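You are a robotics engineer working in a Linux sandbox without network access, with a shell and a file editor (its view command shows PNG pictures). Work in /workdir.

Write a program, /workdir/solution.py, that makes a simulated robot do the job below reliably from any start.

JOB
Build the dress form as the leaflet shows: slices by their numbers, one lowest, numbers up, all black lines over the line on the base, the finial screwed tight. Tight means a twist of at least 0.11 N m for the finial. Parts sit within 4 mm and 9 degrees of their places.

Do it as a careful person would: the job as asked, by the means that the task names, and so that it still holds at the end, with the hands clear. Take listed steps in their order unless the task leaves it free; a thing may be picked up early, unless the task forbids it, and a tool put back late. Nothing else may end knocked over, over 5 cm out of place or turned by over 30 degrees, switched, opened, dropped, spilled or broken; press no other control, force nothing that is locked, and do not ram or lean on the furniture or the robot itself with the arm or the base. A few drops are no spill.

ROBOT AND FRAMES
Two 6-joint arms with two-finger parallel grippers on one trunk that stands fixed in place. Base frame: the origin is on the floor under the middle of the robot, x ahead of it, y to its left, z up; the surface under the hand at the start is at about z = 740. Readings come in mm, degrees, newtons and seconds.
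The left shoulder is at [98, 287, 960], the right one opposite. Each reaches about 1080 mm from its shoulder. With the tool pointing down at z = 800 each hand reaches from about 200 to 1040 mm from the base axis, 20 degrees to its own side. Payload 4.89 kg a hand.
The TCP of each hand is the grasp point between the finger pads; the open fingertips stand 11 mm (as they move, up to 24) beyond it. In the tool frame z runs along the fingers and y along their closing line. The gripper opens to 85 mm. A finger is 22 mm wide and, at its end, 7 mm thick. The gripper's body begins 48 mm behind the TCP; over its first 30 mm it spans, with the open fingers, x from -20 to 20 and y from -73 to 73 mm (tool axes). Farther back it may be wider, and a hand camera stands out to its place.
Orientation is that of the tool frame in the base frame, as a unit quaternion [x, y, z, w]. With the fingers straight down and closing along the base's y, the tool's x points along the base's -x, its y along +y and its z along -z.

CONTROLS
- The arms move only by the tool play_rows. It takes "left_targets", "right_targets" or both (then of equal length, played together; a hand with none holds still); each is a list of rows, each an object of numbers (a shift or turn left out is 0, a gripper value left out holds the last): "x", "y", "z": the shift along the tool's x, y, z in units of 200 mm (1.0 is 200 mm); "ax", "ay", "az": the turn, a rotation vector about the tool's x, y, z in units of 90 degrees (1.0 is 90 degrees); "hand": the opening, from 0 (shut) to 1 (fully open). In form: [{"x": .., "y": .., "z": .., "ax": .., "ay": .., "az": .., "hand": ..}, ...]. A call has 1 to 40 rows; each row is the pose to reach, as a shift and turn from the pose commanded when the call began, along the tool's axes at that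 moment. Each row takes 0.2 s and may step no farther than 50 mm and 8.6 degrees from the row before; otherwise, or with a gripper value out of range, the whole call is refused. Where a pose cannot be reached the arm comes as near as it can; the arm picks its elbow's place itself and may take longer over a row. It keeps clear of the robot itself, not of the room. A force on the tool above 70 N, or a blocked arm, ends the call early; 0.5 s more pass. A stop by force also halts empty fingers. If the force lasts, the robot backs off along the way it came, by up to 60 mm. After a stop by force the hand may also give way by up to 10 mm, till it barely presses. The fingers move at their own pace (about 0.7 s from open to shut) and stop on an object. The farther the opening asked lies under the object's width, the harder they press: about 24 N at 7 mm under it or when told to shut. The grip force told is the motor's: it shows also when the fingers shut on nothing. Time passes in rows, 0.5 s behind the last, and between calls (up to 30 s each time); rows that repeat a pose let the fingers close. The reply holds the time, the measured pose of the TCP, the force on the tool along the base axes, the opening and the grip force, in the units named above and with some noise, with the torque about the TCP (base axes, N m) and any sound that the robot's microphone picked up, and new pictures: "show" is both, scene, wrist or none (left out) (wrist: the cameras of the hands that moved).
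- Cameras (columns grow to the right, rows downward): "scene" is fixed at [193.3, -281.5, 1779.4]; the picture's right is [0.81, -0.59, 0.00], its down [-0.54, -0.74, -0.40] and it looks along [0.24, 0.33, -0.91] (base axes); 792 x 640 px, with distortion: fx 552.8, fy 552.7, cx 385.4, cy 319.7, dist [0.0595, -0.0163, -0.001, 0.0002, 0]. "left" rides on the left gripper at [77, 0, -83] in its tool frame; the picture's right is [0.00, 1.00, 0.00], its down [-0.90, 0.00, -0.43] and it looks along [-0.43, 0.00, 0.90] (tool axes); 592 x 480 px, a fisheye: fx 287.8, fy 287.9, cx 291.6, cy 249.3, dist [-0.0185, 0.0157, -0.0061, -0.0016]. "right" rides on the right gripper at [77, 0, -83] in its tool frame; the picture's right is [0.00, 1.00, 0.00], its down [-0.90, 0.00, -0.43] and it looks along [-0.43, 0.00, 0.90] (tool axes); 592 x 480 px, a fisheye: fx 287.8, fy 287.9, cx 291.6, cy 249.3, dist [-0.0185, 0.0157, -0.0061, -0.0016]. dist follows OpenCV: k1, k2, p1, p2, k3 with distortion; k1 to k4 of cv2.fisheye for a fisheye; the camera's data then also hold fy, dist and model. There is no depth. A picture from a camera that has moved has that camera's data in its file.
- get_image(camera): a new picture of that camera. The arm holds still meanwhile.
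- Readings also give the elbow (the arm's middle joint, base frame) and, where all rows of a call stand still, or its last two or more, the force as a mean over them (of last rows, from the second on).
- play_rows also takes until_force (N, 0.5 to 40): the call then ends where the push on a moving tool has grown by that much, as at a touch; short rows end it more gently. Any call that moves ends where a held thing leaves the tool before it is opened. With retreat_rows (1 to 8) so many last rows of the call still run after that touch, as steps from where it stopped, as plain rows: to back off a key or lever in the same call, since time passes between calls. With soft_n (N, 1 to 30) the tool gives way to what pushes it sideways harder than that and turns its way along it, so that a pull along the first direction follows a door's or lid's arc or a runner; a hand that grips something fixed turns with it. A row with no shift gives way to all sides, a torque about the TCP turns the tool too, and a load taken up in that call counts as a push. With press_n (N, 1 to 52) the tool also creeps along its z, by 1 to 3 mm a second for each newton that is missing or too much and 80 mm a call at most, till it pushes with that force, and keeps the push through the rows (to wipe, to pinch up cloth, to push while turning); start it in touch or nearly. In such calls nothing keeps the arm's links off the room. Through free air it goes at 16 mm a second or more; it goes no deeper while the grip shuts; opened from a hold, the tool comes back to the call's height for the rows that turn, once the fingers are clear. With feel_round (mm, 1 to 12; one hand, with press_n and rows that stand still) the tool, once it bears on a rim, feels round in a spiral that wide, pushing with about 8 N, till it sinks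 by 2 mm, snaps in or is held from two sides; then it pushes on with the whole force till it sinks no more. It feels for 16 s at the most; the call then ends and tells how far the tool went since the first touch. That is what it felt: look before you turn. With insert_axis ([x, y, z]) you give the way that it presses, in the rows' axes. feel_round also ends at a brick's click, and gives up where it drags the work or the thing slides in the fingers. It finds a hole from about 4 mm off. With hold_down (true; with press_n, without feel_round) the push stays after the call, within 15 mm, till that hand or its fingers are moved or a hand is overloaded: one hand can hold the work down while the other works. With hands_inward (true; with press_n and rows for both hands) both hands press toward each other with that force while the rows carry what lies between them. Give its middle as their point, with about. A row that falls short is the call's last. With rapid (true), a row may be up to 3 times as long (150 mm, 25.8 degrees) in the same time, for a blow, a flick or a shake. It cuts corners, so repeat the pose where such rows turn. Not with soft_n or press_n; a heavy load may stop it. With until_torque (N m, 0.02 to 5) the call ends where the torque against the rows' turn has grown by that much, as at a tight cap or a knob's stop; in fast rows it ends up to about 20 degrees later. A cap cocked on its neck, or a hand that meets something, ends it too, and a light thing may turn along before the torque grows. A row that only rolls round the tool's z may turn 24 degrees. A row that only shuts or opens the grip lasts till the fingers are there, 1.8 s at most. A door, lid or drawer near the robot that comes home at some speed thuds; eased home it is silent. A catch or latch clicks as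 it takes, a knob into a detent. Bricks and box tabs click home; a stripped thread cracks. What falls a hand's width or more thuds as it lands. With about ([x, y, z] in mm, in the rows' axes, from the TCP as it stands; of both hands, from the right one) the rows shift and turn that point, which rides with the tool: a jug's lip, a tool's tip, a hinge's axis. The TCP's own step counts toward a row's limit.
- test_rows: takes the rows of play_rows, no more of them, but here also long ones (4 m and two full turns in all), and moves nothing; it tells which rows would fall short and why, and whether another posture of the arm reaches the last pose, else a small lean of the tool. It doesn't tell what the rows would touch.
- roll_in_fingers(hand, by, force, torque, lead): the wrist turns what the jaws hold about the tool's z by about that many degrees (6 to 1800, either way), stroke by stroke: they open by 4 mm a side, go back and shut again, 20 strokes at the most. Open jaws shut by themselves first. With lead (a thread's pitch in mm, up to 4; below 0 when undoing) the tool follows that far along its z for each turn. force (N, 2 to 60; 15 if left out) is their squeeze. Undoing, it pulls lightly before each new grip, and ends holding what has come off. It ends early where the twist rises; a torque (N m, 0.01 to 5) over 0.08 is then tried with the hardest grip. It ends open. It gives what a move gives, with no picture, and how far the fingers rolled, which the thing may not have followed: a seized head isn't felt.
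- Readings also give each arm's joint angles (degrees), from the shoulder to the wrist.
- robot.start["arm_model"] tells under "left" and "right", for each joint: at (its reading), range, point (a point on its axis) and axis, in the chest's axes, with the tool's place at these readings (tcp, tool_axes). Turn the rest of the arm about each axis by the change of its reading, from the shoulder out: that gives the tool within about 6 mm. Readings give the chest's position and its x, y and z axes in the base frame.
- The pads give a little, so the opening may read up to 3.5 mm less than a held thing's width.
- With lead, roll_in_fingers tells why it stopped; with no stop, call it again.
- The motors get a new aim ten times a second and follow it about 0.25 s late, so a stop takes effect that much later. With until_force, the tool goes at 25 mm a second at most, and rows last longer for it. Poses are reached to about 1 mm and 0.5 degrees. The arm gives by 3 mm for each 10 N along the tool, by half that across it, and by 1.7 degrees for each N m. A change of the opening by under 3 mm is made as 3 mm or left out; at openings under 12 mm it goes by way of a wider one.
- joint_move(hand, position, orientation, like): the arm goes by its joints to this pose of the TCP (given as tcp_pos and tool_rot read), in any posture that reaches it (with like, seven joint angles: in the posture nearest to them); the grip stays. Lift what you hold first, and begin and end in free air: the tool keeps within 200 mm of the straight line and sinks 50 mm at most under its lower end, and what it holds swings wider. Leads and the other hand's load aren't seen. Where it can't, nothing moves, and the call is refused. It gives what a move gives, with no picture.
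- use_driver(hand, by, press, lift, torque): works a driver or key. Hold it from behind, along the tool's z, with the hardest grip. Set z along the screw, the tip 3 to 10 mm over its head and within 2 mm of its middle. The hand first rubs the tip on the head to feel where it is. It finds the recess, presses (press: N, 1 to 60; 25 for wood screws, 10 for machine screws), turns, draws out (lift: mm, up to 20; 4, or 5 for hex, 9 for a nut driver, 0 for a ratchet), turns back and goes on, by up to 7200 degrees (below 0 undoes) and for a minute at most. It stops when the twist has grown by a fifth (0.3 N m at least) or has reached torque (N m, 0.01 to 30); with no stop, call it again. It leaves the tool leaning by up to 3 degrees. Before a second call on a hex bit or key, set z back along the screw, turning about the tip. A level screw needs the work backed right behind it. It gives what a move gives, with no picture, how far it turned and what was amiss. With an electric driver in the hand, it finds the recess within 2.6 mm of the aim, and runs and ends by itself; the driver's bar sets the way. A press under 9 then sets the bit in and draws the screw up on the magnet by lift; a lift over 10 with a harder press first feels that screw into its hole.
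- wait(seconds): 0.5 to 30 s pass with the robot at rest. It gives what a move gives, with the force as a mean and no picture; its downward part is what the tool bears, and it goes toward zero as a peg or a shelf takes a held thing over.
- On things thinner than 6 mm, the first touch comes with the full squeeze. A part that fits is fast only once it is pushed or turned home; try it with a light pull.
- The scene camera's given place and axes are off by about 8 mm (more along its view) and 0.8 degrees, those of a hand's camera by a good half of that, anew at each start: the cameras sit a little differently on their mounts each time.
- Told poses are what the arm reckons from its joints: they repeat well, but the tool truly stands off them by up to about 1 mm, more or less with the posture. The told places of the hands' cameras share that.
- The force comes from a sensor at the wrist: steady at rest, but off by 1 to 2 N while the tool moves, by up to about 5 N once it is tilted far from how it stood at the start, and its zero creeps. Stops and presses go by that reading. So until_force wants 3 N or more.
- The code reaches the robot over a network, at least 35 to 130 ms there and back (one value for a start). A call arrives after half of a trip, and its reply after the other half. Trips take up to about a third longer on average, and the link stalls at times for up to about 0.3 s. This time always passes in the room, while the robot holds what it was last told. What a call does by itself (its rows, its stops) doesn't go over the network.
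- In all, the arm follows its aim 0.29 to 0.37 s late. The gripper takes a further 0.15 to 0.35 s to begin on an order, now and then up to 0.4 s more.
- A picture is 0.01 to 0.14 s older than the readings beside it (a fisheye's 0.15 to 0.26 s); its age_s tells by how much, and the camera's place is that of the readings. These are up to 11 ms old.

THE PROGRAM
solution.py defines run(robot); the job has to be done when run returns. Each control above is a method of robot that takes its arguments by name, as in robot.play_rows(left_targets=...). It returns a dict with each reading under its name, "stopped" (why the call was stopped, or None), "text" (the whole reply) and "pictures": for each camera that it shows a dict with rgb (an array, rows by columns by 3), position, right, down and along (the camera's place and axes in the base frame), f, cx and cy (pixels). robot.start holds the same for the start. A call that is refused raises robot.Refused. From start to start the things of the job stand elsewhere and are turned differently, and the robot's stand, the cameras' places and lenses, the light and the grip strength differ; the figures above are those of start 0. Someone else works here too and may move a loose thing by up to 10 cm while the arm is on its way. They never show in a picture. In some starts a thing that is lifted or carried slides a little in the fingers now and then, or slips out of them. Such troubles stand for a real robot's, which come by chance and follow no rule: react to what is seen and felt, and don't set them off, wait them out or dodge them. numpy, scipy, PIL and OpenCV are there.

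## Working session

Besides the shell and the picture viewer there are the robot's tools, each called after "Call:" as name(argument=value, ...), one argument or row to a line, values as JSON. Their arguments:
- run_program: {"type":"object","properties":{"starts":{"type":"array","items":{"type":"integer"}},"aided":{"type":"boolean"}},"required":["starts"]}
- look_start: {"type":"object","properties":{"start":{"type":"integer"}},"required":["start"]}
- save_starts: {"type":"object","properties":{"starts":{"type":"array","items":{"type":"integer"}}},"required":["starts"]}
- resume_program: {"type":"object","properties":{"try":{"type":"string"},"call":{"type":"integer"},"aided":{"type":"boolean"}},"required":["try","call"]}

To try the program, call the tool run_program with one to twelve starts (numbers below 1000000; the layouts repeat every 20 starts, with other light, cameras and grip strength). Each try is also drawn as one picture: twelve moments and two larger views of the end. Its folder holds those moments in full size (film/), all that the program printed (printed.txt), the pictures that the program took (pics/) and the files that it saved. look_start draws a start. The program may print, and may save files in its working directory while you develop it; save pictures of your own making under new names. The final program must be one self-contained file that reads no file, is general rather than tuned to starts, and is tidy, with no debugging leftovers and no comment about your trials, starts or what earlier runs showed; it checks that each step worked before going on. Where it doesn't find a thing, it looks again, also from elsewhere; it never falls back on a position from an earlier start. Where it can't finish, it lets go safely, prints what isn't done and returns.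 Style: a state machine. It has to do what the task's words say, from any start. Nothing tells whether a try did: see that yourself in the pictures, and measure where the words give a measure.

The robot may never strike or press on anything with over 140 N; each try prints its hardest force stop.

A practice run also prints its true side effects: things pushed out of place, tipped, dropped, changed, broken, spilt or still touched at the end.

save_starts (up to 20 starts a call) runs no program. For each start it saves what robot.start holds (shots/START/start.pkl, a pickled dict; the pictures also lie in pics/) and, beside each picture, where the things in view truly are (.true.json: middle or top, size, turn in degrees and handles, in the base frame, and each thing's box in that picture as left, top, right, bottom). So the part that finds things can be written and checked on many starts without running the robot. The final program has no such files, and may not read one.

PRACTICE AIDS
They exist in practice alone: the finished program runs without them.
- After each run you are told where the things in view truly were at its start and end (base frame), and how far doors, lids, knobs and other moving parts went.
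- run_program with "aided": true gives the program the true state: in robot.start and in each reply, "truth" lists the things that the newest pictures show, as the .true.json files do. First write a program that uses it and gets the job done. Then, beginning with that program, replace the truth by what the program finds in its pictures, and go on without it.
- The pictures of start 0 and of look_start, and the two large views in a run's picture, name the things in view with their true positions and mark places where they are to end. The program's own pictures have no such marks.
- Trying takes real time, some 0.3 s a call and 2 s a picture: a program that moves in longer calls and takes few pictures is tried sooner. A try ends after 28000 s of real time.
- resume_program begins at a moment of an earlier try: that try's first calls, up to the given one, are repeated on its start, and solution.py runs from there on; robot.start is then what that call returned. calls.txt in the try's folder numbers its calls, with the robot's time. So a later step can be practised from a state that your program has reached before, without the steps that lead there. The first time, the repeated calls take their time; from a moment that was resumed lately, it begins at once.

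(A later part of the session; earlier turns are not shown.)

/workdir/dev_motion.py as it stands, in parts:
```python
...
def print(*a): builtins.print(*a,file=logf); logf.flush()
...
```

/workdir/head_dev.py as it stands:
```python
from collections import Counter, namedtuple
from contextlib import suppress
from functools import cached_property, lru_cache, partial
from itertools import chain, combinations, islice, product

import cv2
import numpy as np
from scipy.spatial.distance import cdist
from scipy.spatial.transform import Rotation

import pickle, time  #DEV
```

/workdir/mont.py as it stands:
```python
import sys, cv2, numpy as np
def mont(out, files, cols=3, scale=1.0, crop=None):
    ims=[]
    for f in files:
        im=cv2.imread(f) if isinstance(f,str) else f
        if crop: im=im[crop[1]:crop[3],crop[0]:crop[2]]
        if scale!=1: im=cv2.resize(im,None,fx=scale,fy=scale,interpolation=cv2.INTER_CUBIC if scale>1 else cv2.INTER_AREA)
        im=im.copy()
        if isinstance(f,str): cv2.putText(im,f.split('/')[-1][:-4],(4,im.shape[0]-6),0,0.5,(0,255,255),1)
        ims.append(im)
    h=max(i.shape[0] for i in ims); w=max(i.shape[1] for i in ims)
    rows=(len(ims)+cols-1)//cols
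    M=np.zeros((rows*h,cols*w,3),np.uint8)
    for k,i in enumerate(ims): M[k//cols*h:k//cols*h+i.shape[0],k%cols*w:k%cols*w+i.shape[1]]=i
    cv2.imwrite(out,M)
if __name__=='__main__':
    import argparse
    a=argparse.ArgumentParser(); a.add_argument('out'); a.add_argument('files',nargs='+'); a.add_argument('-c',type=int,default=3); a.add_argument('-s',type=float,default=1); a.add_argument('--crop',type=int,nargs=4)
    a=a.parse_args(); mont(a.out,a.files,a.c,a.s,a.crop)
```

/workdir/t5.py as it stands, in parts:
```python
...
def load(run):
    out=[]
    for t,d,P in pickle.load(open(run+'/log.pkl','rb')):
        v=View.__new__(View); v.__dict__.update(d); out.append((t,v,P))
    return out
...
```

```bash
cd /workdir; for s in 12 13 10; do echo "#### $s"; grep -n "== finial" runs/011_start$s/log.txt | head -20; awk '/== finial screw/{p=1} p' runs/011_start$s/log.txt | cut -c1-900 | head -60; done
```

```text
#### 12
738:== finial plan 891.3 cpu 44
740:== finial approach 891.3 cpu 46
744:== finial plan 896.4 cpu 46
745:== finial search 896.4 cpu 46
751:== finial plan 906.6 cpu 47
753:== finial approach 906.6 cpu 48
757:== finial grip 912.5 cpu 48
762:== finial set_down 920.2 cpu 48
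770:== finial plan 935.5 cpu 50
771:== finial search 935.5 cpu 50
778:== finial plan 951.0 cpu 51
780:== finial approach 951.0 cpu 51
784:== finial grip 955.1 cpu 52
789:== finial set_down 962.6 cpu 52
797:== finial plan 974.5 cpu 52
799:== finial approach 974.5 cpu 53
803:== finial grip 978.1 cpu 53
809:== finial align 986.8 cpu 53
817:== finial screw 992.4 cpu 53
== finial screw 992.4 cpu 53
r 10 {'until_force': 3} [ 530.78  -76.77 1040.9 ] err [ 0.12 -0.73  0.    0.04  0.09 -0.15] F [ 1.2 -1.7 -0.3] w 25.6 20.2 t 993.5 stopped in row 3 (right hand): the force on the tool changed by as much as was asked; the  
finial at 270.9697525116021
r 1 {'press_n': 5, 'feel_round': 2} [ 531.6  -77.8 1040.5] err [ 0.    0.    0.    0.11  0.18 -0.73] F [-0.45 -1.87  4.48] w 25.6 20.2 t 1010.8  the right tool went since the first touch: [0.3, -0.8, -0.4]
finial at 270.5659502415438 clock: 1010.8
left_tcp_pos: [340.7, 440.0, 1219.5]
left_tool_rot: [0.0, 1.0, -0.001, -0.002]
left_force: [0.8, -0.9, 0.4]
left_mean force: [0.73, -0.87, 0.35]
left_torque: [0.11, 0.08, -0.03]
left_grip_width: 39.3
left_finger_force: 0.1
left_joint angles: [-32.5, -30.9, 0.0, 100.4, 69.2, 90.0, -32.5
266.99931299073825 None clock: 1079.0
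left_tcp_pos: [340.8, 439.9, 1219.5]
left_tool_rot: [0.0, 1.0, -0.001, -0.003]
left_force: [0.8, -0.2, 0.8]
left_mean force: [0.93, -0.16, 0.55]
left_torque: [0.03, 0.12, -0.03]
left_grip_width: 39.3
left_finger_force: 0.1
left_joint angles: [-32.5, -30.9, 0.0, 100.4, 69.2, 90.0, -32.5]
left_elbow: [-120.0, 296.9, 1325.0]
right_tcp_pos: [531.9, -77.7, 1037.0]
right_tool_rot: [0.886, 0.463, -0.002, 0.017]
right_force: [-0.6, -0.8, -0.2]
right_mean force: [-0.59, -0.91, -0.26]
right_torque: [0.09, -0.05, -0.02]
right_grip_width: 38.4
right_finger_force: 0.1
right_joint angles: [23.5, 12.2, 0.0, 92.0, 104.1, 91.9, 148.3]
right_elbow: [139.8, -377.9, 1375.2]
chest position: [-0.0, 0.0, 959.9]
chest axes: [[1.0, 0.0, 0.0], [0.0, 1.0, 0.0], [0.0, 0.0, 1.0]]
fingers rolled: 1140.0
strokes: 7
   snap 90
265.2006282004279 None clock: 1144.2
left_tcp_pos: [340.8, 439.9, 1219.5]
left_tool_rot: [0.0, 1.0, -0.001, -0.003]
left_force: [0.4, 0.2, 0.1]
left_mean force: [0.48, 0.02, 0.15]
left_torque: [-0.06, 0.02, -0.01]
left_grip_width: 39.3
left_finger_force: 0.0
left_joint angles: [-32.5, -30.9, 0.0, 100.4, 69.2, 90.0, -32.5]
left_elbow: [-120.0, 296.9, 1325.0]
right_tcp_pos: [531.6, -78.2, 1035.2]
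right_tool_rot: [0.885, 0.466, -0.001, 0.015]
right_force: [-0.5, -0.9, -0.4]
right_mean force: [-0.55, -0.88, -0.46]
right_torque: [0.11, -0.08, 0.0]
right_grip_width: 38.4
right_finger_force: 0.1
right_joint angles: [23.4, 12.1, 0.0, 92.5, 104.6, 91.7, 147.8]
right_elbow: [138.8, -378.1, 1376.0]
chest position: [-0.0, 0.0, 959.9]
chest axes: [[1.0, 0.0, 0.0], [0.0, 1.0, 0.0], [0.0, 0.0, 1.0]]
fingers rolled: 900.0
strokes: 6
#### 13
1095:== finial plan 1305.9 cpu 57
1097:== finial approach 1305.9 cpu 57
1101:== finial grip 1309.2 cpu 57
1106:== finial align 1316.7 cpu 57
1114:== finial screw 1322.4 cpu 57
== finial screw 1322.4 cpu 57
r 10 {'until_force': 3} [ 675.86  -20.64 1040.9 ] err [ 0.04 -0.26  0.   -0.08 -0.01 -0.  ] F [-0.6 -0.1  1. ] w 25.5 17.8 t 1323.9 stopped in row 5 (right hand): the force on the tool changed by as much as was asked; the  
finial at 268.52621356468313
r 1 {'press_n': 5, 'feel_round': 2} [ 675.2  -22.2 1040.9] err [ 0.    0.    0.    0.29 -0.19 -0.57] F [-0.38 -0.07  5.26] w 25.5 18.7 t 1341.2  the right tool went since the first touch: [-0.6, -1.3, 0.1]
finial at 268.5334910948364 clock: 1341.2
left_tcp_pos: [340.3, 439.4, 1220.0]
left_tool_rot: [0.0, 1.0, 0.001, 0.001]
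left_force: [-0.7, 0.0, 0.5]
left_mean force: [-0.52, 0.19, 0.42]
left_torque: [-0.04, -0.12, 0.02]
left_grip_width: 38.8
left_finger_force: 0.0
left_joint angles: [-32.4, -31.2, 0.0, 100.6, 69.5, 90.0, -32.4]
266.5487106613668 None clock: 1405.0
left_tcp_pos: [340.4, 439.4, 1220.0]
left_tool_rot: [0.0, 1.0, 0.001, 0.001]
left_force: [-0.6, 0.1, 0.3]
left_mean force: [-0.49, 0.21, 0.49]
left_torque: [-0.03, -0.1, 0.02]
left_grip_width: 38.8
left_finger_force: 0.0
left_joint angles: [-32.4, -31.2, 0.0, 100.6, 69.5, 90.0, -32.4]
left_elbow: [-121.8, 296.2, 1323.1]
right_tcp_pos: [676.5, -21.7, 1038.9]
right_tool_rot: [0.899, 0.438, 0.009, 0.0]
right_force: [-0.2, 0.3, 0.4]
right_mean force: [-0.52, 0.05, 0.33]
right_torque: [-0.04, -0.02, 0.0]
right_grip_width: 38.4
right_finger_force: 0.1
right_joint angles: [22.3, 32.4, 0.0, 63.4, 96.7, 89.9, 150.4]
right_elbow: [268.0, -326.9, 1318.9]
chest position: [0.1, -0.1, 960.1]
chest axes: [[1.0, 0.0, 0.0], [0.0, 1.0, 0.0], [0.0, 0.0, 1.0]]
fingers rolled: 910.0
strokes: 6
   snap 124
264.9367193279556 None clock: 1469.4
left_tcp_pos: [340.4, 439.4, 1220.0]
left_tool_rot: [0.0, 1.0, 0.001, 0.001]
left_force: [-0.6, 0.2, 0.6]
left_mean force: [-0.43, 0.22, 0.62]
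left_torque: [-0.07, -0.09, 0.02]
left_grip_width: 38.8
left_finger_force: 0.1
left_joint angles: [-32.4, -31.2, 0.0, 100.6, 69.5, 90.0, -32.4]
left_elbow: [-121.8, 296.2, 1323.1]
right_tcp_pos: [676.7, -21.1, 1037.3]
right_tool_rot: [0.896, 0.443, 0.005, 0.004]
right_force: [-1.0, 0.6, 0.7]
right_mean force: [-0.68, 0.76, 0.68]
right_torque: [-0.1, -0.14, -0.01]
right_grip_width: 38.4
right_finger_force: 0.0
right_joint angles: [22.5, 32.8, 0.0, 62.9, 96.3, 90.4, 150.0]
right_elbow: [269.9, -325.0, 1317.1]
chest position: [0.1, -0.1, 960.1]
chest axes: [[1.0, 0.0, 0.0], [0.0, 1.0, 0.0], [0.0, 0.0, 1.0]]
fingers rolled: 900.0
strokes: 6
#### 10
1152:== finial plan 1417.6 cpu 71
1154:== finial approach 1417.6 cpu 73
1158:== finial grip 1423.5 cpu 73
1164:== finial set_down 1431.8 cpu 73
1172:== finial plan 1448.2 cpu 74
1174:== finial approach 1448.2 cpu 75
1179:== finial grip 1456.0 cpu 75
1184:== finial align 1463.2 cpu 75
1192:== finial screw 1469.2 cpu 76
== finial screw 1469.2 cpu 76
r 10 {'until_force': 3} [ 570.52 -118.37 1040.4 ] err [ 0.18  0.37  0.   -0.15  0.    0.08] F [ 0.1 -0.7  0.5] w 25.6 24.2 t 1470.3 stopped in row 3 (right hand): the force on the tool changed by as much as was asked; the  
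finial at 270.5022737883091
r 1 {'press_n': 5, 'feel_round': 2} [ 569.9 -118.2 1040.1] err [ 0.    0.    0.    0.1  -0.22 -1.06] F [-0.68 -0.7   3.9 ] w 25.6 24.4 t 1487.5  the right tool went since the first touch: [-0.6, -0.3, 0.0]
finial at 270.21453638540396 clock: 1487.5
left_tcp_pos: [340.2, 439.6, 1220.5]
left_tool_rot: [0.001, 1.0, 0.001, -0.002]
left_force: [0.4, 0.0, -0.8]
left_mean force: [0.49, 0.21, -0.76]
left_torque: [0.02, 0.06, -0.03]
left_grip_width: 40.4
left_finger_force: 0.1
left_joint angles: [-32.3, -31.0, 0.0, 100.3, 69.2, 90.2, -32.
270.4767927500897 None clock: 1553.5
left_tcp_pos: [340.3, 439.6, 1220.5]
left_tool_rot: [0.001, 1.0, 0.001, -0.002]
left_force: [0.3, 0.5, -0.6]
left_mean force: [0.24, 0.43, -0.71]
left_torque: [-0.04, 0.03, -0.03]
left_grip_width: 40.4
left_finger_force: 0.0
left_joint angles: [-32.3, -31.0, 0.0, 100.3, 69.2, 90.2, -32.4]
left_elbow: [-120.9, 296.8, 1324.2]
right_tcp_pos: [571.8, -117.8, 1040.4]
right_tool_rot: [0.937, 0.348, 0.009, -0.012]
right_force: [-1.2, -1.0, -0.9]
right_mean force: [-0.74, -0.21, -1.08]
right_torque: [0.17, -0.24, 0.01]
right_grip_width: 38.0
right_finger_force: 0.0
right_joint angles: [17.0, 12.7, 0.0, 91.2, 104.9, 88.6, 156.3]
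right_elbow: [147.0, -386.0, 1375.1]
chest position: [0.1, 0.2, 959.9]
chest axes: [[1.0, 0.0, 0.0], [0.0, 1.0, 0.0], [0.0, 0.0, 1.0]]
fingers rolled: 950.0
strokes: 6
   snap 126
271.7794815262718 None clock: 1618.5
left_tcp_pos: [340.3, 439.6, 1220.5]
left_tool_rot: [0.001, 1.0, 0.001, -0.002]
left_force: [0.0, 0.7, -0.8]
left_mean force: [0.12, 0.63, -0.76]
left_torque: [-0.09, 0.0, -0.05]
left_grip_width: 40.4
left_finger_force: 0.0
left_joint angles: [-32.3, -31.0, 0.0, 100.3, 69.2, 90.2, -32.4]
left_elbow: [-120.9, 296.8, 1324.2]
right_tcp_pos: [572.6, -114.9, 1041.7]
right_tool_rot: [0.904, 0.428, 0.012, -0.007]
right_force: [-0.8, -0.1, -0.8]
right_mean force: [-0.41, 0.06, -0.11]
right_torque: [0.04, -0.16, 0.0]
right_grip_width: 38.4
right_finger_force: 0.0
right_joint angles: [17.4, 12.8, 0.0, 90.9, 105.0, 89.0, 146.6]
right_elbow: [147.9, -385.1, 1374.2]
chest position: [0.1, 0.2, 959.9]
chest axes: [[1.0, 0.0, 0.0], [0.0, 1.0, 0.0], [0.0, 0.0, 1.0]]
fingers rolled: 890.0
strokes: 6
```

```bash
cd /workdir; ls runs/011_start12 | head -20; ls runs/011_start12 | wc -l; cat seq.py; cat runs/011_start12/printed.txt | head; tail -25 runs/011_start12/calls.txt | cut -c1-250
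```

```text
calls.txt
film.png
log.txt
printed.txt
room001.pkl
room021.pkl
room081.pkl
room084.pkl
s002.pkl
s002_ball_pre.jpg
s003.pkl
s003_ball_held.jpg
s004.pkl
s004_ball_rod.jpg
s005.pkl
s005_ball_built.jpg
s006.pkl
s006_dish_pre.jpg
s007.pkl
s007_dish_held.jpg
213
import sys,re
# compact state sequence of a run: seq.py run [from part]
AB=dict(plan='',approach='a',grip='g',align='A',thread='T',lower='L',release='R',set_down='SD',search='SEARCH',inspect='INSP',recover='RECOV',find_form='FORM')
for run in sys.argv[1:]:
    out=[];last=None
    for l in open(f'/workdir/runs/{run}/log.txt'):
        if l.startswith('=='):
            m=re.match(r'== (.*) (\w+) ([\d.]+) cpu',l); n,s=m[1].replace('slice ',''),m[2]
            if n!=last: out.append(f'| {n}:'); last=n
            out.append(AB.get(s,s))
        elif l.startswith('BLOCKED'): out.append('b'+l.split()[-1][:3])
        elif l.startswith('CAUGHT'): out.append('c'+l.split()[-1][:3])
        elif l.startswith('TROUBLE'): out.append('!'+('left' if 'left the tool' in l else l[8:30].strip())+'!')
        elif l.startswith('moved'): out.append('mv('+l[6:].strip().replace('slice ','')+')')
    s=' '.join(x for x in out if x).replace('a g A T L R','ok').replace('a g SD','re').replace('a g A T b269 L R','okb').replace('a g A T b268 L R','okb').replace('a g A T b270 L R','okb')
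    print(run,s,'\n')
The dress form is built.
433 968.4 s play_rows
434 971.5 s play_rows
435 973.0 s play_rows
436 974.5 s play_rows
437 978.1 s play_rows
438 978.2 s get_image
439 979.3 s play_rows
440 982.1 s play_rows
441 984.2 s play_rows
442 985.3 s play_rows
443 986.8 s play_rows
444 990.0 s play_rows
445 990.0 s get_image
446 992.4 s play_rows
447 993.5 s play_rows
448 1010.8 s play_rows
449 1079.0 s roll_in_fingers
450 1079.1 s get_image
451 1144.2 s roll_in_fingers
452 1144.2 s get_image
453 1169.9 s roll_in_fingers
454 1169.9 s get_image
455 1171.2 s play_rows
456 1173.0 s play_rows
457 1175.9 s play_rows
```

```bash
cd /workdir; for s in 12 13 10; do echo "#### $s"; awk '/== finial align/{p=1} p' runs/011_start$s/log.txt | grep -v "^left_\|^chest\|^right_joint\|^right_elbow\|^right_force\|^right_tool" | cut -c1-420; done
```

```text
#### 12
== finial align 986.8 cpu 53
r 11  [ 508.79  -31.19 1052.17] err [-0.29 -0.31 -0.17  0.04 -0.16 -0.18] F [-1.  -0.6 -0.7] w 25.6 19.8 t 990.0  
hold [-1.38 -0.17  2.38 -0.19 -1.8  -0.04] 0.68 0.53
   snap 88
rod [ 0.02 -0.43  0.  ] [0.33 0.23 0.26 0.38 0.27 0.37 0.3 ]
   snap 89
r 8  [ 530.9   -76.67 1041.73] err [-0.4  -0.33 -0.33 -0.11 -0.14 -0.22] F [ 0.2 -1.1 -0.1] w 25.6 20.1 t 992.4  
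rel [  0.21  -0.46 271.48   0.08  -0.16  -0.22]
== finial screw 992.4 cpu 53
r 10 {'until_force': 3} [ 530.78  -76.77 1040.9 ] err [ 0.12 -0.73  0.    0.04  0.09 -0.15] F [ 1.2 -1.7 -0.3] w 25.6 20.2 t 993.5 stopped in row 3 (right hand): the force on the tool changed by as much as was asked; the  
finial at 270.9697525116021
r 1 {'press_n': 5, 'feel_round': 2} [ 531.6  -77.8 1040.5] err [ 0.    0.    0.    0.11  0.18 -0.73] F [-0.45 -1.87  4.48] w 25.6 20.2 t 1010.8  the right tool went since the first touch: [0.3, -0.8, -0.4]
finial at 270.5659502415438 clock: 1010.8
266.99931299073825 None clock: 1079.0
right_tcp_pos: [531.9, -77.7, 1037.0]
right_mean force: [-0.59, -0.91, -0.26]
right_torque: [0.09, -0.05, -0.02]
right_grip_width: 38.4
right_finger_force: 0.1
fingers rolled: 1140.0
strokes: 7
   snap 90
265.2006282004279 None clock: 1144.2
right_tcp_pos: [531.6, -78.2, 1035.2]
right_mean force: [-0.55, -0.88, -0.46]
right_torque: [0.11, -0.08, 0.0]
right_grip_width: 38.4
right_finger_force: 0.1
fingers rolled: 900.0
strokes: 6
   snap 91
264.5082159552537 the twist at the wrist rose to the torque asked for clock: 1169.9
right_tcp_pos: [531.8, -79.1, 1034.5]
right_mean force: [-0.48, -0.71, -0.57]
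right_torque: [0.09, -0.07, -0.01]
right_grip_width: 38.4
right_finger_force: 0.1
fingers rolled: 104.0
strokes: 3
stopped: the twist at the wrist rose to the torque asked for
   snap 92
r 1  [ 531.8  -79.1 1034.5] err [0. 0. 0. 0. 0. 0.] F [-0.43 -0.68 -0.58] w 50.4 0.1 t 1171.2  
r 5  [ 531.8  -79.1 1094.5] err [ 0.1  0.  -0.2  0.   0.   0. ] F [-0.3 -0.5 -0.9] w 50.4 0.0 t 1173.0  
== None finish 1173.0 cpu 54
r 11  [ 340. -320. 1220.] err [-0.1   0.5  -0.2  -0.23  0.   -0.11] F [-0.2 -0.2 -0.8] w 50.4 0.0 t 1175.9  
#### 13
== finial align 1316.7 cpu 57
r 11  [ 651.18  -66.54 1052.17] err [-0.38  0.14 -0.27 -0.1  -0.06 -0.01] F [-0.3 -0.2  0. ] w 25.5 18.6 t 1319.9  
hold [-0.94  0.19 -0.    0.    0.   -0.  ] 0.52 0.52
   snap 122
rod [-0.03 -0.07 -0.  ] [0.29 0.19 0.33 0.38 0.27 0.21 0.26]
   snap 123
r 8  [ 675.76  -20.74 1044.17] err [ 0.34  0.34 -0.87 -0.04 -0.16 -0.01] F [-0.6  0.1  0.4] w 25.5 17.9 t 1322.4  
rel [  0.49  -0.23 270.93  -0.16  -0.04  -0.01]
== finial screw 1322.4 cpu 57
r 10 {'until_force': 3} [ 675.86  -20.64 1040.9 ] err [ 0.04 -0.26  0.   -0.08 -0.01 -0.  ] F [-0.6 -0.1  1. ] w 25.5 17.8 t 1323.9 stopped in row 5 (right hand): the force on the tool changed by as much as was asked; the  
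finial at 268.52621356468313
r 1 {'press_n': 5, 'feel_round': 2} [ 675.2  -22.2 1040.9] err [ 0.    0.    0.    0.29 -0.19 -0.57] F [-0.38 -0.07  5.26] w 25.5 18.7 t 1341.2  the right tool went since the first touch: [-0.6, -1.3, 0.1]
finial at 268.5334910948364 clock: 1341.2
266.5487106613668 None clock: 1405.0
right_tcp_pos: [676.5, -21.7, 1038.9]
right_mean force: [-0.52, 0.05, 0.33]
right_torque: [-0.04, -0.02, 0.0]
right_grip_width: 38.4
right_finger_force: 0.1
fingers rolled: 910.0
strokes: 6
   snap 124
264.9367193279556 None clock: 1469.4
right_tcp_pos: [676.7, -21.1, 1037.3]
right_mean force: [-0.68, 0.76, 0.68]
right_torque: [-0.1, -0.14, -0.01]
right_grip_width: 38.4
right_finger_force: 0.0
fingers rolled: 900.0
strokes: 6
   snap 125
264.41840020743797 the twist at the wrist rose to the torque asked for clock: 1507.0
right_tcp_pos: [676.5, -21.0, 1036.8]
right_mean force: [-0.69, 0.4, 0.25]
right_torque: [-0.07, -0.12, -0.01]
right_grip_width: 38.4
right_finger_force: 0.0
fingers rolled: 303.0
strokes: 4
stopped: the twist at the wrist rose to the torque asked for
   snap 126
r 1  [ 676.5  -21.  1036.8] err [0. 0. 0. 0. 0. 0.] F [-0.69  0.39  0.27] w 50.3 0.0 t 1508.3  
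r 5  [ 676.5  -21.  1096.8] err [0.1 0.  0.5 0.  0.  0. ] F [-0.6  0.1  0.3] w 50.3 0.2 t 1510.1  
== None finish 1510.1 cpu 59
r 14  [ 340. -320. 1220.] err [-0.9   0.8  -0.5  -0.11 -0.11 -0.11] F [ 0.1  0.5 -0.1] w 50.3 0.1 t 1513.7  
#### 10
== finial align 1463.2 cpu 75
r 13  [ 571.24 -170.24 1052.17] err [ 0.66  0.14  0.23 -0.24  0.08 -0.18] F [-0.4 -0.1 -1.1] w 25.6 23.7 t 1466.8  
hold [-1.5   0.07  2.4  -0.18 -2.31 -0.04] 0.67 0.55
   snap 124
rod [-1.48 -0.08  0.  ] [0.24 0.22 0.33 0.28 0.33 0.29 0.17]
   snap 125
r 8  [ 570.66 -118.58 1041.69] err [-0.46  0.68 -0.19 -0.21  0.    0.11] F [-1.  -0.1 -1.4] w 25.6 24.2 t 1469.2  
rel [  0.57   0.46 271.6    0.     0.21   0.11]
== finial screw 1469.2 cpu 76
r 10 {'until_force': 3} [ 570.52 -118.37 1040.4 ] err [ 0.18  0.37  0.   -0.15  0.    0.08] F [ 0.1 -0.7  0.5] w 25.6 24.2 t 1470.3 stopped in row 3 (right hand): the force on the tool changed by as much as was asked; the  
finial at 270.5022737883091
r 1 {'press_n': 5, 'feel_round': 2} [ 569.9 -118.2 1040.1] err [ 0.    0.    0.    0.1  -0.22 -1.06] F [-0.68 -0.7   3.9 ] w 25.6 24.4 t 1487.5  the right tool went since the first touch: [-0.6, -0.3, 0.0]
finial at 270.21453638540396 clock: 1487.5
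270.4767927500897 None clock: 1553.5
right_tcp_pos: [571.8, -117.8, 1040.4]
right_mean force: [-0.74, -0.21, -1.08]
right_torque: [0.17, -0.24, 0.01]
right_grip_width: 38.0
right_finger_force: 0.0
fingers rolled: 950.0
strokes: 6
   snap 126
271.7794815262718 None clock: 1618.5
right_tcp_pos: [572.6, -114.9, 1041.7]
right_mean force: [-0.41, 0.06, -0.11]
right_torque: [0.04, -0.16, 0.0]
right_grip_width: 38.4
right_finger_force: 0.0
fingers rolled: 890.0
strokes: 6
   snap 127
268.0988112688042 the grip shut on nothing clock: 1676.0
right_tcp_pos: [575.8, -112.9, 1038.1]
right_mean force: [0.74, 0.26, -0.82]
right_torque: [0.08, -0.1, 0.0]
right_grip_width: 0.0
right_finger_force: 33.7
fingers rolled: 361.0
strokes: 4
stopped: the grip shut on nothing
   snap 128
r 1  [ 575.8 -112.9 1038.1] err [-0.3  -0.6   0.   -0.   -0.    0.11] F [-0.41  0.32 -1.01] w 49.6 0.1 t 1677.5  
r 5  [ 575.8 -112.9 1098.1] err [-0.1   0.5   0.1  -0.   -0.    0.11] F [-1.6  0.3 -1. ] w 49.6 0.1 t 1679.2  
== None finish 1679.2 cpu 77
r 11  [ 340. -320. 1220.] err [ 0.1   0.3   0.7  -0.11  0.    0.  ] F [-0.4  0.7 -1.2] w 49.6 0.1 t 1682.2  
```

```bash
cd /workdir; python3 mont.py tmp/a.png runs/011_start12/s08[5-9]*.jpg runs/011_start12/s09*.jpg runs/011_start10/s12[2-9]*.jpg -c 6 -s 1; ls runs/011_start12/s08[5-9]*.jpg runs/011_start12/s09*.jpg runs/011_start10/s12[2-9]*.jpg
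```

```text
runs/011_start10/s122_finial_held.jpg
runs/011_start10/s123_finial_pre.jpg
runs/011_start10/s124_finial_held.jpg
runs/011_start10/s125_finial_rod.jpg
runs/011_start10/s126_screw.jpg
runs/011_start10/s127_screw.jpg
runs/011_start10/s128_screw.jpg
runs/011_start12/s085_finial_pre.jpg
runs/011_start12/s086_finial_held.jpg
runs/011_start12/s087_finial_pre.jpg
runs/011_start12/s088_finial_held.jpg
runs/011_start12/s089_finial_rod.jpg
runs/011_start12/s090_screw.jpg
runs/011_start12/s091_screw.jpg
runs/011_start12/s092_screw.jpg
```

View /workdir/tmp/a.png

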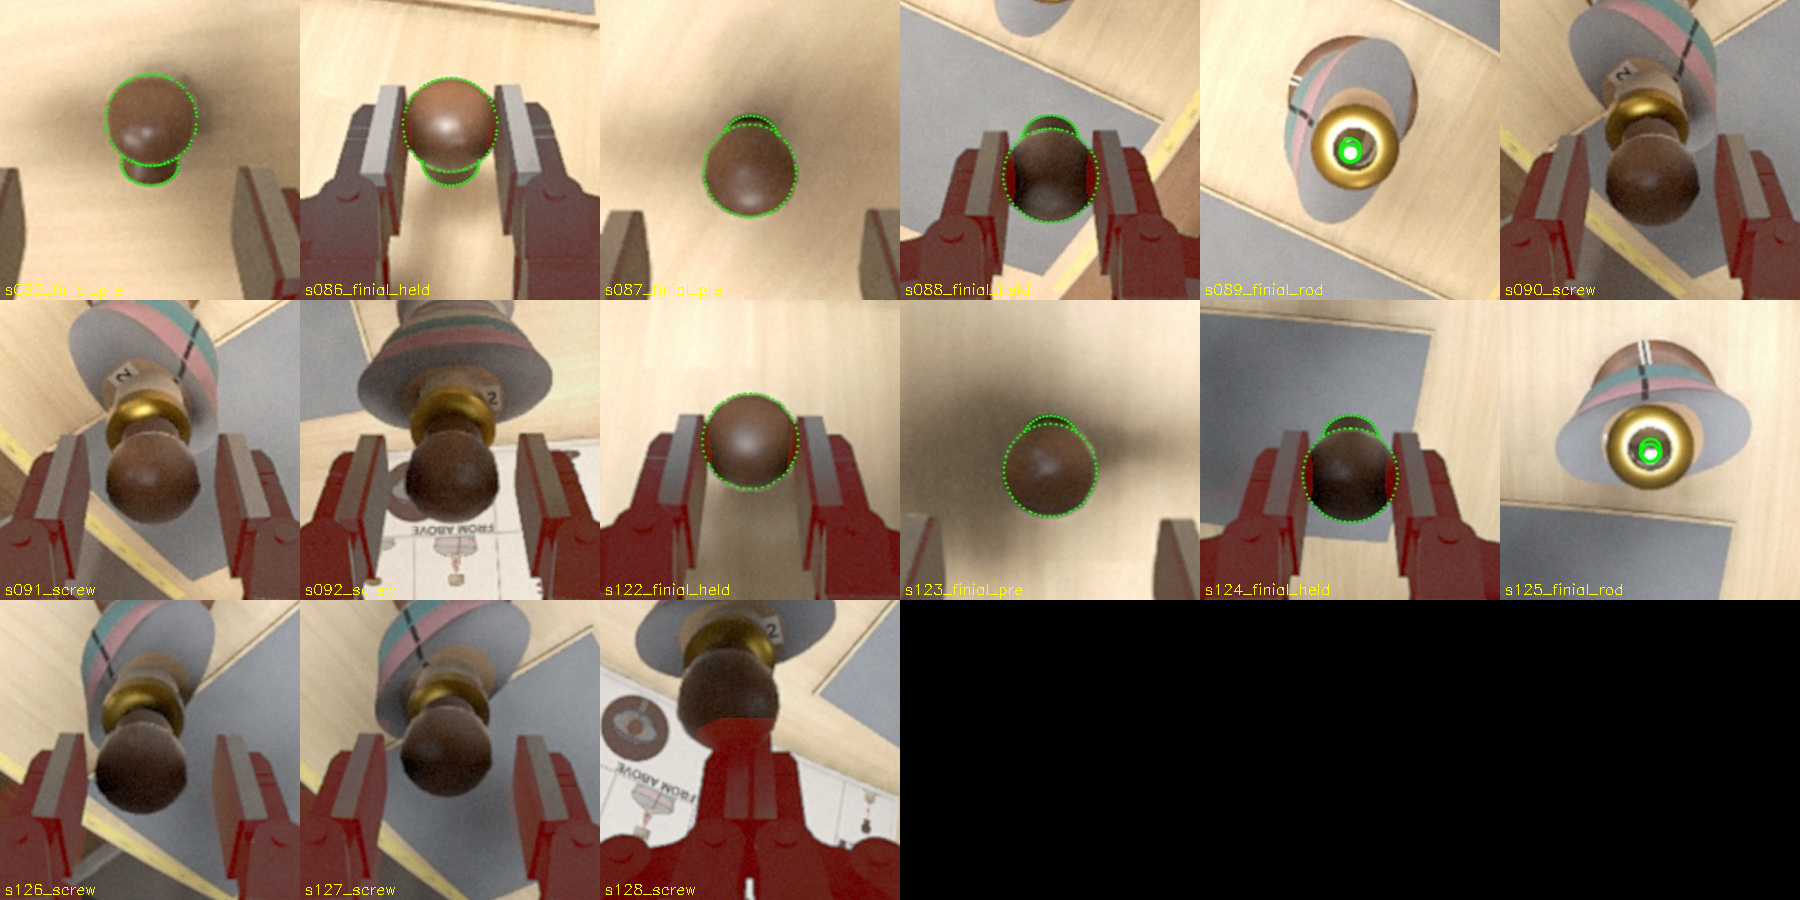

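View /workdir/runs/011_start12/film.png

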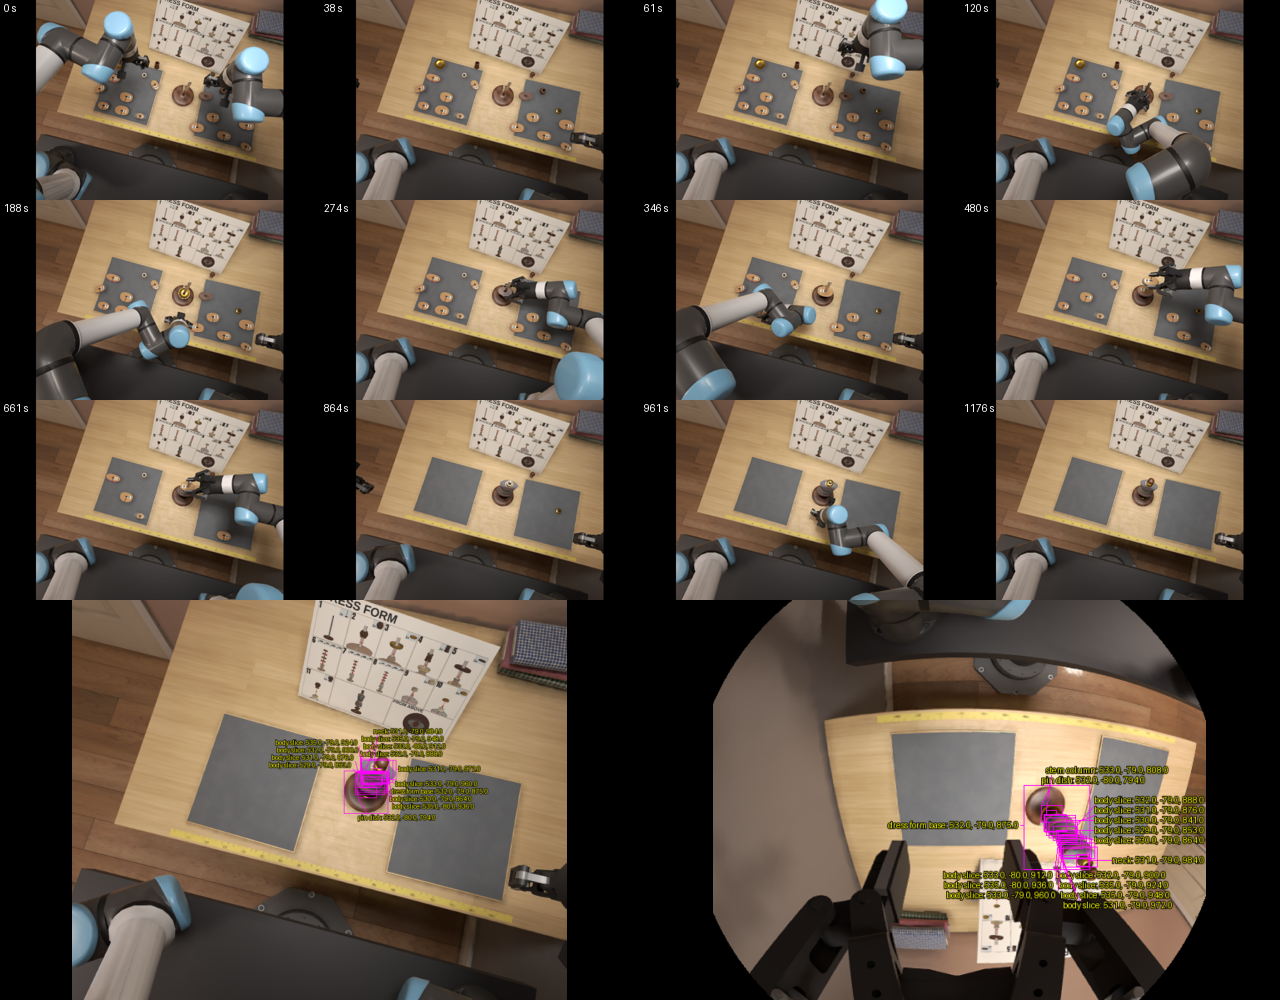

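```bash
cd /workdir; python3 seq.py 011_start{1,5,6,9,10,12,13,17,18,19}; grep -v "^[lr] " runs/011_start9/log.txt | cut -c1-220 | head -50; echo; grep -v "^[lr] " runs/011_start6/log.txt | cut -c1-220 | head -14
```

```text
011_start1 | ball: start find_room survey a mv(ball) SEARCH a g A T L !stopped in row 39 (rig! RECOV SD a g A T L !stopped in row 39 (rig! RECOV SD a g A T L !stopped in row 39 (rig! RECOV SD a g A T L c52. c48. c37. !stopped in row 4 (righ! RECOV SD a g A FORM A T L c68. R | dish: ok | column: ok | plate: re ok | 1: a g A T L c136 R | 2: ok | 3: re ok | 4: ok | 5: a g SEARCH a g SEARCH a g !left! RECOV SEARCH a g !left! RECOV SEARCH a g A T b267 L R | 6: a g A T b250 L R !the arm fell short! RECOV SEARCH !the arm fell short! RECOV SEARCH !the arm fell short! RECOV SEARCH !the arm fell short! RECOV SEARCH !the arm fell short! RECOV SEARCH !the arm fell short! RECOV SEARCH !the arm fell short! RECOV SEARCH !the arm fell short! RECOV SEARCH INSP | 7: ok | 8: a g A T b254 A SD !no place for the part! RECOV SD !no place for the part! RECOV SD !no place for the part! RECOV SD !no place for the part! RECOV SD !no place for the part! RECOV SD !no place for the part! RECOV SD !no place for the part! RECOV SD !no place for the part! RECOV SD !no place for the part! RECOV SD !no place for the part! RECOV give_up 

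011_start5 | ball: start find_room survey ok | dish: ok | column: ok INSP | plate: a g A !the arm fell short! RECOV SD ok | 1: ok | 2: ok | 3: ok | 4: a g A !left! RECOV SEARCH re SEARCH ok | 5: re a g A T b247 L c215 R | 6: a !the arm fell short! RECOV re ok | 7: SEARCH SEARCH SEARCH SEARCH SEARCH SEARCH SEARCH SEARCH SEARCH SEARCH give_up 

011_start6 | ball: start find_room survey survey ok | dish: ok | column: ok | plate: re ok | 1: ok | 2: ok | 3: a g A T b250 L R | 4: a !the arm fell short! RECOV a g A T b251 L R | 5: a g A SD ok | 6: ok | 7: ok | 8: re ok | 9: re ok | 10: ok | 11: re ok | 12: re ok | neck: re a g A SD a g A SD a g A SD a g A SD a g A SD a g A SD a g A SD a g A SD a g A SD give_up 

011_start9 | ball: start find_room survey survey survey survey survey survey survey survey survey survey give_up 

011_start10 | ball: start find_room survey ok | dish: ok | column: re SEARCH re SEARCH re SEARCH re ok | plate: a g A !left! RECOV INSP SEARCH ok | 1: re ok | 2: ok | 3: re ok | 4: re ok | 5: re okb | 6: re ok | 7: a g A T b267 L R | 8: a !the arm fell short! RECOV re a g A !left! RECOV SEARCH ok | 9: okb | 10: re !left! RECOV SEARCH re ok | 11: ok | 12: ok | neck: a g A SD a g A SD a g A SD ok | cap: a g A SD a g A SD ok | finial: re a g A screw | None: finish 

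011_start12 | ball: start find_room survey ok | dish: ok | column: re ok | plate: ok | 1: a mv(1) SEARCH ok | 2: ok | 3: ok | 4: re ok | 5: ok | 6: ok | 7: ok | 8: ok | 9: ok | 10: ok | 11: ok | 12: ok | neck: ok | cap: ok | finial: a SEARCH re SEARCH re a g A screw | None: finish 

011_start13 | ball: start find_room survey ok | dish: ok | column: ok | plate: re SEARCH re SEARCH ok | 1: ok | 2: okb | 3: a g A T b252 A SD ok | 4: a g A T b269 b254 A T b251 L R | 5: a g !left! RECOV SEARCH re a g A T b253 A SD a g A T b267 L R | 6: a !the arm fell short! RECOV okb | 7: ok | 8: ok | 9: ok | 10: re ok | 11: re ok | 12: okb | neck: ok | cap: a g A SD a g A SD a g A SD a g A SD a g A SD a g A SD a g A SD ok | finial: a g A screw | None: finish 

011_start17 | ball: start find_room survey ok | dish: a g A T b251 L R | column: ok | plate: ok | 1: a g A T b248 L R | 2: a !the arm fell short! RECOV ok | 3: re ok | 4: re ok | 5: re ok | 6: re a g A !left! RECOV SEARCH re ok | 7: ok | 8: re ok | 9: ok | 10: re ok | 11: ok | 12: ok | neck: a g A T b255 L R | cap: a !the arm fell short! RECOV a g A SD a g A !left! RECOV SEARCH ok INSP SEARCH INSP SEARCH INSP SEARCH INSP SEARCH INSP SEARCH INSP SEARCH INSP SEARCH INSP SEARCH INSP SEARCH INSP give_up 

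011_start18 | ball: start find_room survey ok | dish: a mv(12) SEARCH a mv(12) SEARCH a mv(12) SEARCH a mv(12) SEARCH a mv(12) SEARCH a mv(12) SEARCH a mv(12) SEARCH a g SEARCH a mv(12) SEARCH a g SEARCH give_up 

011_start19 | ball: start find_room survey ok | dish: ok | column: ok | plate: ok | 1: ok | 2: ok | 3: a g A !left! RECOV SEARCH ok | 4: okb | 5: okb | 6: ok | 7: a g A !left! RECOV SEARCH re SEARCH okb | 8: ok | 9: re ok | 10: a g A !left! RECOV SEARCH a g A SD !no place for the part! RECOV SD !no place for the part! RECOV SD !no place for the part! RECOV SD !no place for the part! RECOV SD !no place for the part! RECOV SD !no place for the part! RECOV SD !no place for the part! RECOV SD !no place for the part! RECOV SD !no place for the part! RECOV SD !no place for the part! give_up 

== ball start 0.0 cpu 0
== ball find_room 7.5 cpu 0
base [744.39 588.81 740.  ] wall 53.81278991699219
== ball survey 7.5 cpu 1
mount left 7 [ 0.89 -0.06  0.02 -0.51  0.4   0.04] 204
mount right 0 [0. 0. 0. 0. 0. 0.] 0
== ball survey 30.9 cpu 3
mount left 6 [ 2.13 -2.55  1.53 -0.54  0.28  0.28] 243
mount right 0 [0. 0. 0. 0. 0. 0.] 0
== ball survey 49.2 cpu 4
mount left 6 [ 0.34  0.93 -1.84 -0.42  0.47  0.04] 264
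mount right 0 [0. 0. 0. 0. 0. 0.] 0
== ball survey 69.8 cpu 6
mount left 5 [-0.41 -0.39 -0.67 -0.51  0.4   0.2 ] 151
mount right 0 [0. 0. 0. 0. 0. 0.] 0
== ball survey 87.4 cpu 7
mount left 7 [ 1.54 -1.83  0.35 -0.55  0.35  0.05] 192
mount right 0 [0. 0. 0. 0. 0. 0.] 0
== ball survey 109.2 cpu 9
mount left 6 [ 1.48 -1.44  1.54 -0.44  0.36  0.17] 235
mount right 0 [0. 0. 0. 0. 0. 0.] 0
== ball survey 127.7 cpu 10
mount left 6 [-0.62 -0.19 -0.85 -0.44  0.53  0.02] 249
mount right 0 [0. 0. 0. 0. 0. 0.] 0
== ball survey 148.2 cpu 12
mount left 5 [ 0.57 -0.75  0.18 -0.49  0.34  0.18] 109
mount right 0 [0. 0. 0. 0. 0. 0.] 0
== ball survey 165.8 cpu 13
mount left 7 [ 0.29 -1.8   1.01 -0.57  0.39  0.11] 177
mount right 0 [0. 0. 0. 0. 0. 0.] 0
== ball survey 187.4 cpu 14
mount left 6 [ 2.16 -0.59  1.92 -0.41  0.32  0.18] 253
mount right 0 [0. 0. 0. 0. 0. 0.] 0
== ball give_up 205.6 cpu 16

== ball start 0.0 cpu 0
== ball find_room 6.7 cpu 0
base [700.98 -37.48 740.  ] wall -652.4839477539062
== ball survey 6.7 cpu 1
mount left 7 [ 0.8   1.27 -5.29 -0.44 -0.02  0.14] 1682
mount right 8 [ 3.16  1.16 -8.58  0.11  0.28  0.31] 1504
base [715.45 -64.33 740.     0.     0.    55.5 ] 0.44
mats leaflet [922.88  58.11 740.    -5.81 -59.42 -10.15]
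== ball survey 58.1 cpu 7
mount left 7 [ 1.11  1.26 -5.36 -0.43 -0.09  0.11] 1601
mount right 8 [ 3.31  1.22 -8.98  0.12  0.23  0.32] 1075
base [715.5  -64.15 740.     0.     0.    55.5 ] 0.46
mats [693.06 223.14 740.     0.     0.    -1.62] [ 683.72 -347.78  740.      0.      0.     -1.59] leaflet [922.52  56.88 740.    -5.61 -59.8   -9.72]
try column [ 441.26 -447.6   757.  ] 0.06 0
```

```bash
cd /workdir; for s in 1 5 6 10 12 13 17 18 19; do grep -B2 "fell short" runs/011_start$s/log.txt | grep "^[lr] " | tail -n +1 | awk 'NR%1==0' | cut -c1-330 | sed "s/^/$s: /"; done | head -70
```

```text
1: r 1  [487.5 -87.5 918.1] err [ 1.   -2.1   0.3  -2.21 -1.02  0.33] F [-0.7   3.08  1.74] w 50.0 0.1 t 1070.2  
1: r 5  [457.81 -38.03 957.75] err [ 0.29 -0.87 -2.35 -2.21 -1.02  0.33] F [-0.1  2.1  1. ] w 50.0 0.0 t 1071.9  
1: r 15  [ 271.24 -459.37  829.4 ] err [-0.24  0.37  0.1   0.08 -0.15 -0.13] F [-1.6 -0.1  1. ] w 85.3 0.1 t 1154.8  
1: r 29  [ 245.42 -524.78  842.16] err [-0.22  0.58 54.14 -0.06 -0.09  0.24] F [-0.7  0.2  1.3] w 85.3 0.1 t 1161.0  right hand out of reach, approached as far as the arm can: row 26 (row 26: the arm would meet the robot's body; short by 25.0 mm and 0.0 degrees)
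1: r 20  [ 264.24 -503.82  829.4 ] err [ -0.34 143.62   0.7   -3.62  -7.68  25.99] F [-1.4 -0.3  1.7] w 85.3 0.1 t 1244.0  right hand out of reach, approached as far as the arm can: row 14 (row 14: the arm would meet the robot's body; short by 6.0 mm and 1.0 degrees)
1: r 14  [ 255.82 -536.1   843.6 ] err [  2.18 120.9   12.9   -6.46   5.42  20.64] F [-1.3  0.2  0.6] w 85.3 0.1 t 1359.3  right hand out of reach, approached as far as the arm can: row 7 (row 7: the arm would meet the robot's body; short by 18.0 mm and 3.0 degrees)
1: r 20  [ 263.24 -482.82  829.4 ] err [  0.16 129.42  -0.8   -3.8   -7.64  28.48] F [-1.7  0.5  1.5] w 85.3 0.1 t 1440.2  right hand out of reach, approached as far as the arm can: row 14 (row 14: the arm would meet the robot's body; short by 16.0 mm and 4.0 degrees)
1: r 15  [ 271.24 -459.37  829.4 ] err [-0.44 -0.13  0.2   0.2  -0.08 -0.05] F [-2.4  0.4  1. ] w 85.3 0.1 t 1507.3  
1: r 29  [ 245.42 -524.78  842.16] err [ 0.08 -0.02 53.94  0.02 -0.    0.08] F [-1.1  0.5  0.8] w 85.3 0.0 t 1513.5  right hand out of reach, approached as far as the arm can: row 26 (row 26: the arm would meet the robot's body; short by 25.0 mm and 0.0 degrees)
1: r 20  [ 265.24 -503.82  829.4 ] err [ -0.14 131.12   1.1   -3.36  -6.97  23.7 ] F [-1.4  0.5  1.1] w 85.3 0.1 t 1594.6  right hand out of reach, approached as far as the arm can: row 15 (row 15: the arm would meet the robot's body; short by 31.0 mm and 6.0 degrees)
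1: l 16  [ 340.  440. 1220.] err [-0.3  -0.6   0.1  -0.11  0.    0.23] F [ 1.   0.  -0.2] w 85.0 0.0 t 1728.8  
1: r 14  [ 255.82 -536.1   843.6 ] err [0.68 2.4  3.9  0.11 0.11 0.11] F [-1.3  0.3  0.6] w 85.3 0.1 t 1732.1  right hand out of reach, approached as far as the arm can: row 13 (row 13: the arm would meet the robot's body; short by 5.0 mm and 0.0 degrees)
5: r 34  [ 461.65  -50.09 1090.  ] err [  -2.75 -203.91 -261.     57.23    7.19 -155.74] F [1.9 0.1 2. ] w 43.9 20.1 t 237.5  right hand out of reach, approached as far as the arm can: row 1 (row 1: the arm would meet the robot's body; short by 8.0 mm and 0.0 degrees)
5: r 12  [ 462.55    5.44 1042.96] err [  39.25 -305.64 -250.26   57.43    7.29 -156.11] F [1.4 0.  2.5] w 43.9 20.4 t 240.7  
5: r 20  [ 340. -320. 1220.] err [ 0.3  -4.3  -4.3   0.8   0.23 -0.11] F [0.2 0.4 0.3] w 52.8 0.1 t 655.7  
6: r 21  [ 340. -320. 1220.] err [ 0.4  -2.9  -3.6   0.46 -0.34  0.11] F [ 0.2  0.4 -0.3] w 62.4 0.0 t 472.9  
10: l 25  [ 341.39  435.17 1217.86] err [-2.59 -1.97  2.64  0.14 -0.    0.52] F [-0.6 -0.5 -0.3] w 53.6 0.1 t 885.8  
10: l 2  [ 340.  440. 1220.] err [-3.1  -2.3   2.5   0.34  0.11  0.57] F [-0.4 -0.7 -0.3] w 53.6 0.1 t 886.9  
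13: r 18  [ 340. -320. 1220.] err [ 0.1  -0.3  -0.8  -0.11 -0.11 -0.23] F [-0.7  0.  -0.2] w 52.7 0.0 t 736.8  
13: l 25  [ 475.92 -414.5   816.71] err [-3.92  0.7  -1.51  0.09  0.14 -0.47] F [-4.6  1.3  1.8] w 58.1 0.1 t 742.6  
17: r 24  [ 348.52 -310.16 1209.97] err [-5.92  4.86 -3.37  0.28 -0.37 -1.07] F [0.  0.3 0. ] w 64.0 0.1 t 286.2  
17: r 3  [ 340. -320. 1220.] err [-5.4   4.3  -3.2   0.23 -0.34 -0.92] F [0.1 0.4 0. ] w 64.0 0.2 t 287.4  
17: l 24  [ 340.  440. 1220.] err [-6.2  -4.8   0.    0.46 -0.34  0.69] F [ 0.2 -0.8 -0.4] w 38.5 0.0 t 1030.5  
```

```bash
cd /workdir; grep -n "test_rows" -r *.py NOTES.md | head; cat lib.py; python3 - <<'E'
import json,glob
for s in range(20):
    fs=glob.glob(f'shots/{s}/pics/*scene*.true.json')
    if not fs: print(s,'none'); continue
    t=json.load(open(fs[0]))
    t=t if isinstance(t,list) else t.get('things',t)
    b=[x for x in t if 'base' in x.get('name','')]
    print(s,[ (x.get('middle') or x.get('top')) for x in b], min((x.get('middle') or x.get('top'))[0] for x in t))
E
```

```text
import glob
exec(open('/workdir/head_dev.py').read())
for _f in sorted(glob.glob('/workdir/src/[1-4]*.py')): exec(compile(open(_f).read(),_f,'exec'))
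from dev import *
def vec(T): return np.concatenate([T[:3,3],Rotation.from_matrix(T[:3,:3]).as_rotvec(degrees=True)])
def survey(run):
    V={'left':[],'right':[],'scene':[]}
    for f in sorted(glob.glob(run+'/pics/*.png')):
        c=f.split('_')[-1][:-4]; v=View(loadpic(f)); v.file=f
        if c!='scene': v.hidden[295:,:215]=1; v.hidden[295:,375:]=1; v.hidden[415:]=1
        V[c].append(v)
    return V
np.set_printoptions(precision=2,suppress=True,linewidth=160)
import os
MOUNTS=pickle.load(open('/workdir/tmp/mounts.pkl','rb'))
def calibrated(s):
    V=survey(f'/workdir/runs/004_start{s}')
    for side in ('left','right'):
        for v in V[side]: v.T=v.told@MOUNTS['004',s,side]
    return V
def closeups(s):
    out=[]
    for t,c,p,r in pickle.load(open(f'/workdir/runs/005_start{s}/log.pkl','rb')):
        v=View(p); v.T=v.told@MOUNTS['005',s,c]; v.hidden[295:,:215]=1; v.hidden[295:,375:]=1; v.hidden[415:]=1; out.append((t,v))
    return out
def overlay(v,things,c,mm=30,size=330,dots=True):
    c=np.array(c,float); uv=v.project(c); d=np.linalg.norm(c-v.eye); h=mm/d*v.focal[0]; k=size/2/h
    M=np.array([[k,0,size/2-uv[0]*k],[0,k,size/2-uv[1]*k]])
    rgb=v.rgb[:,:,::-1].copy(); rgb[v.hidden>0,2]=np.maximum(rgb[v.hidden>0,2],90)
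    im=cv2.warpAffine(rgb,M,(size,size),flags=cv2.INTER_CUBIC)
    im=(255*(im/255.)**0.7).astype(np.uint8)
    for sh,T in things:
        P=apply(T,sh.edges(apply(inverse(T),v.eye))[0])
        for p in (v.project(P)-uv)*k+size/2: cv2.circle(im,(int(p[0]*16),int(p[1]*16)),16,(0,255,0),-1,cv2.LINE_AA,4)
    return im
def tilt(T): return angle_between(T[:3,2],UP)
DEBUG=False
def note(*a):
    if DEBUG: print(*a)
def room_of(s):
    f=f'/workdir/tmp/room{s}.pkl'; V=calibrated(s); views=V['left'][1:]+V['right'][1:]; r=Room([0,0,2000])
    if os.path.exists(f): r.__dict__.update(pickle.load(open(f,'rb'))); return r,views
    B=find_base(views,740); r.base=pose(B[:3,3],turn(UP,find_line(B,best_views(views,B[:3,3],8))[0]+90)); r.mats=find_mats(views,B); r.leaflet=find_leaflet(views,B); r.wall=find_wall(views,B)
    pickle.dump(r.__dict__,open(f,'wb')); return r,viewsTraceback (most recent call last):
  File "<stdin>", line 8, in <module>
  File "<stdin>", line 8, in <genexpr>
TypeError: 'NoneType' object is not subscriptable
```

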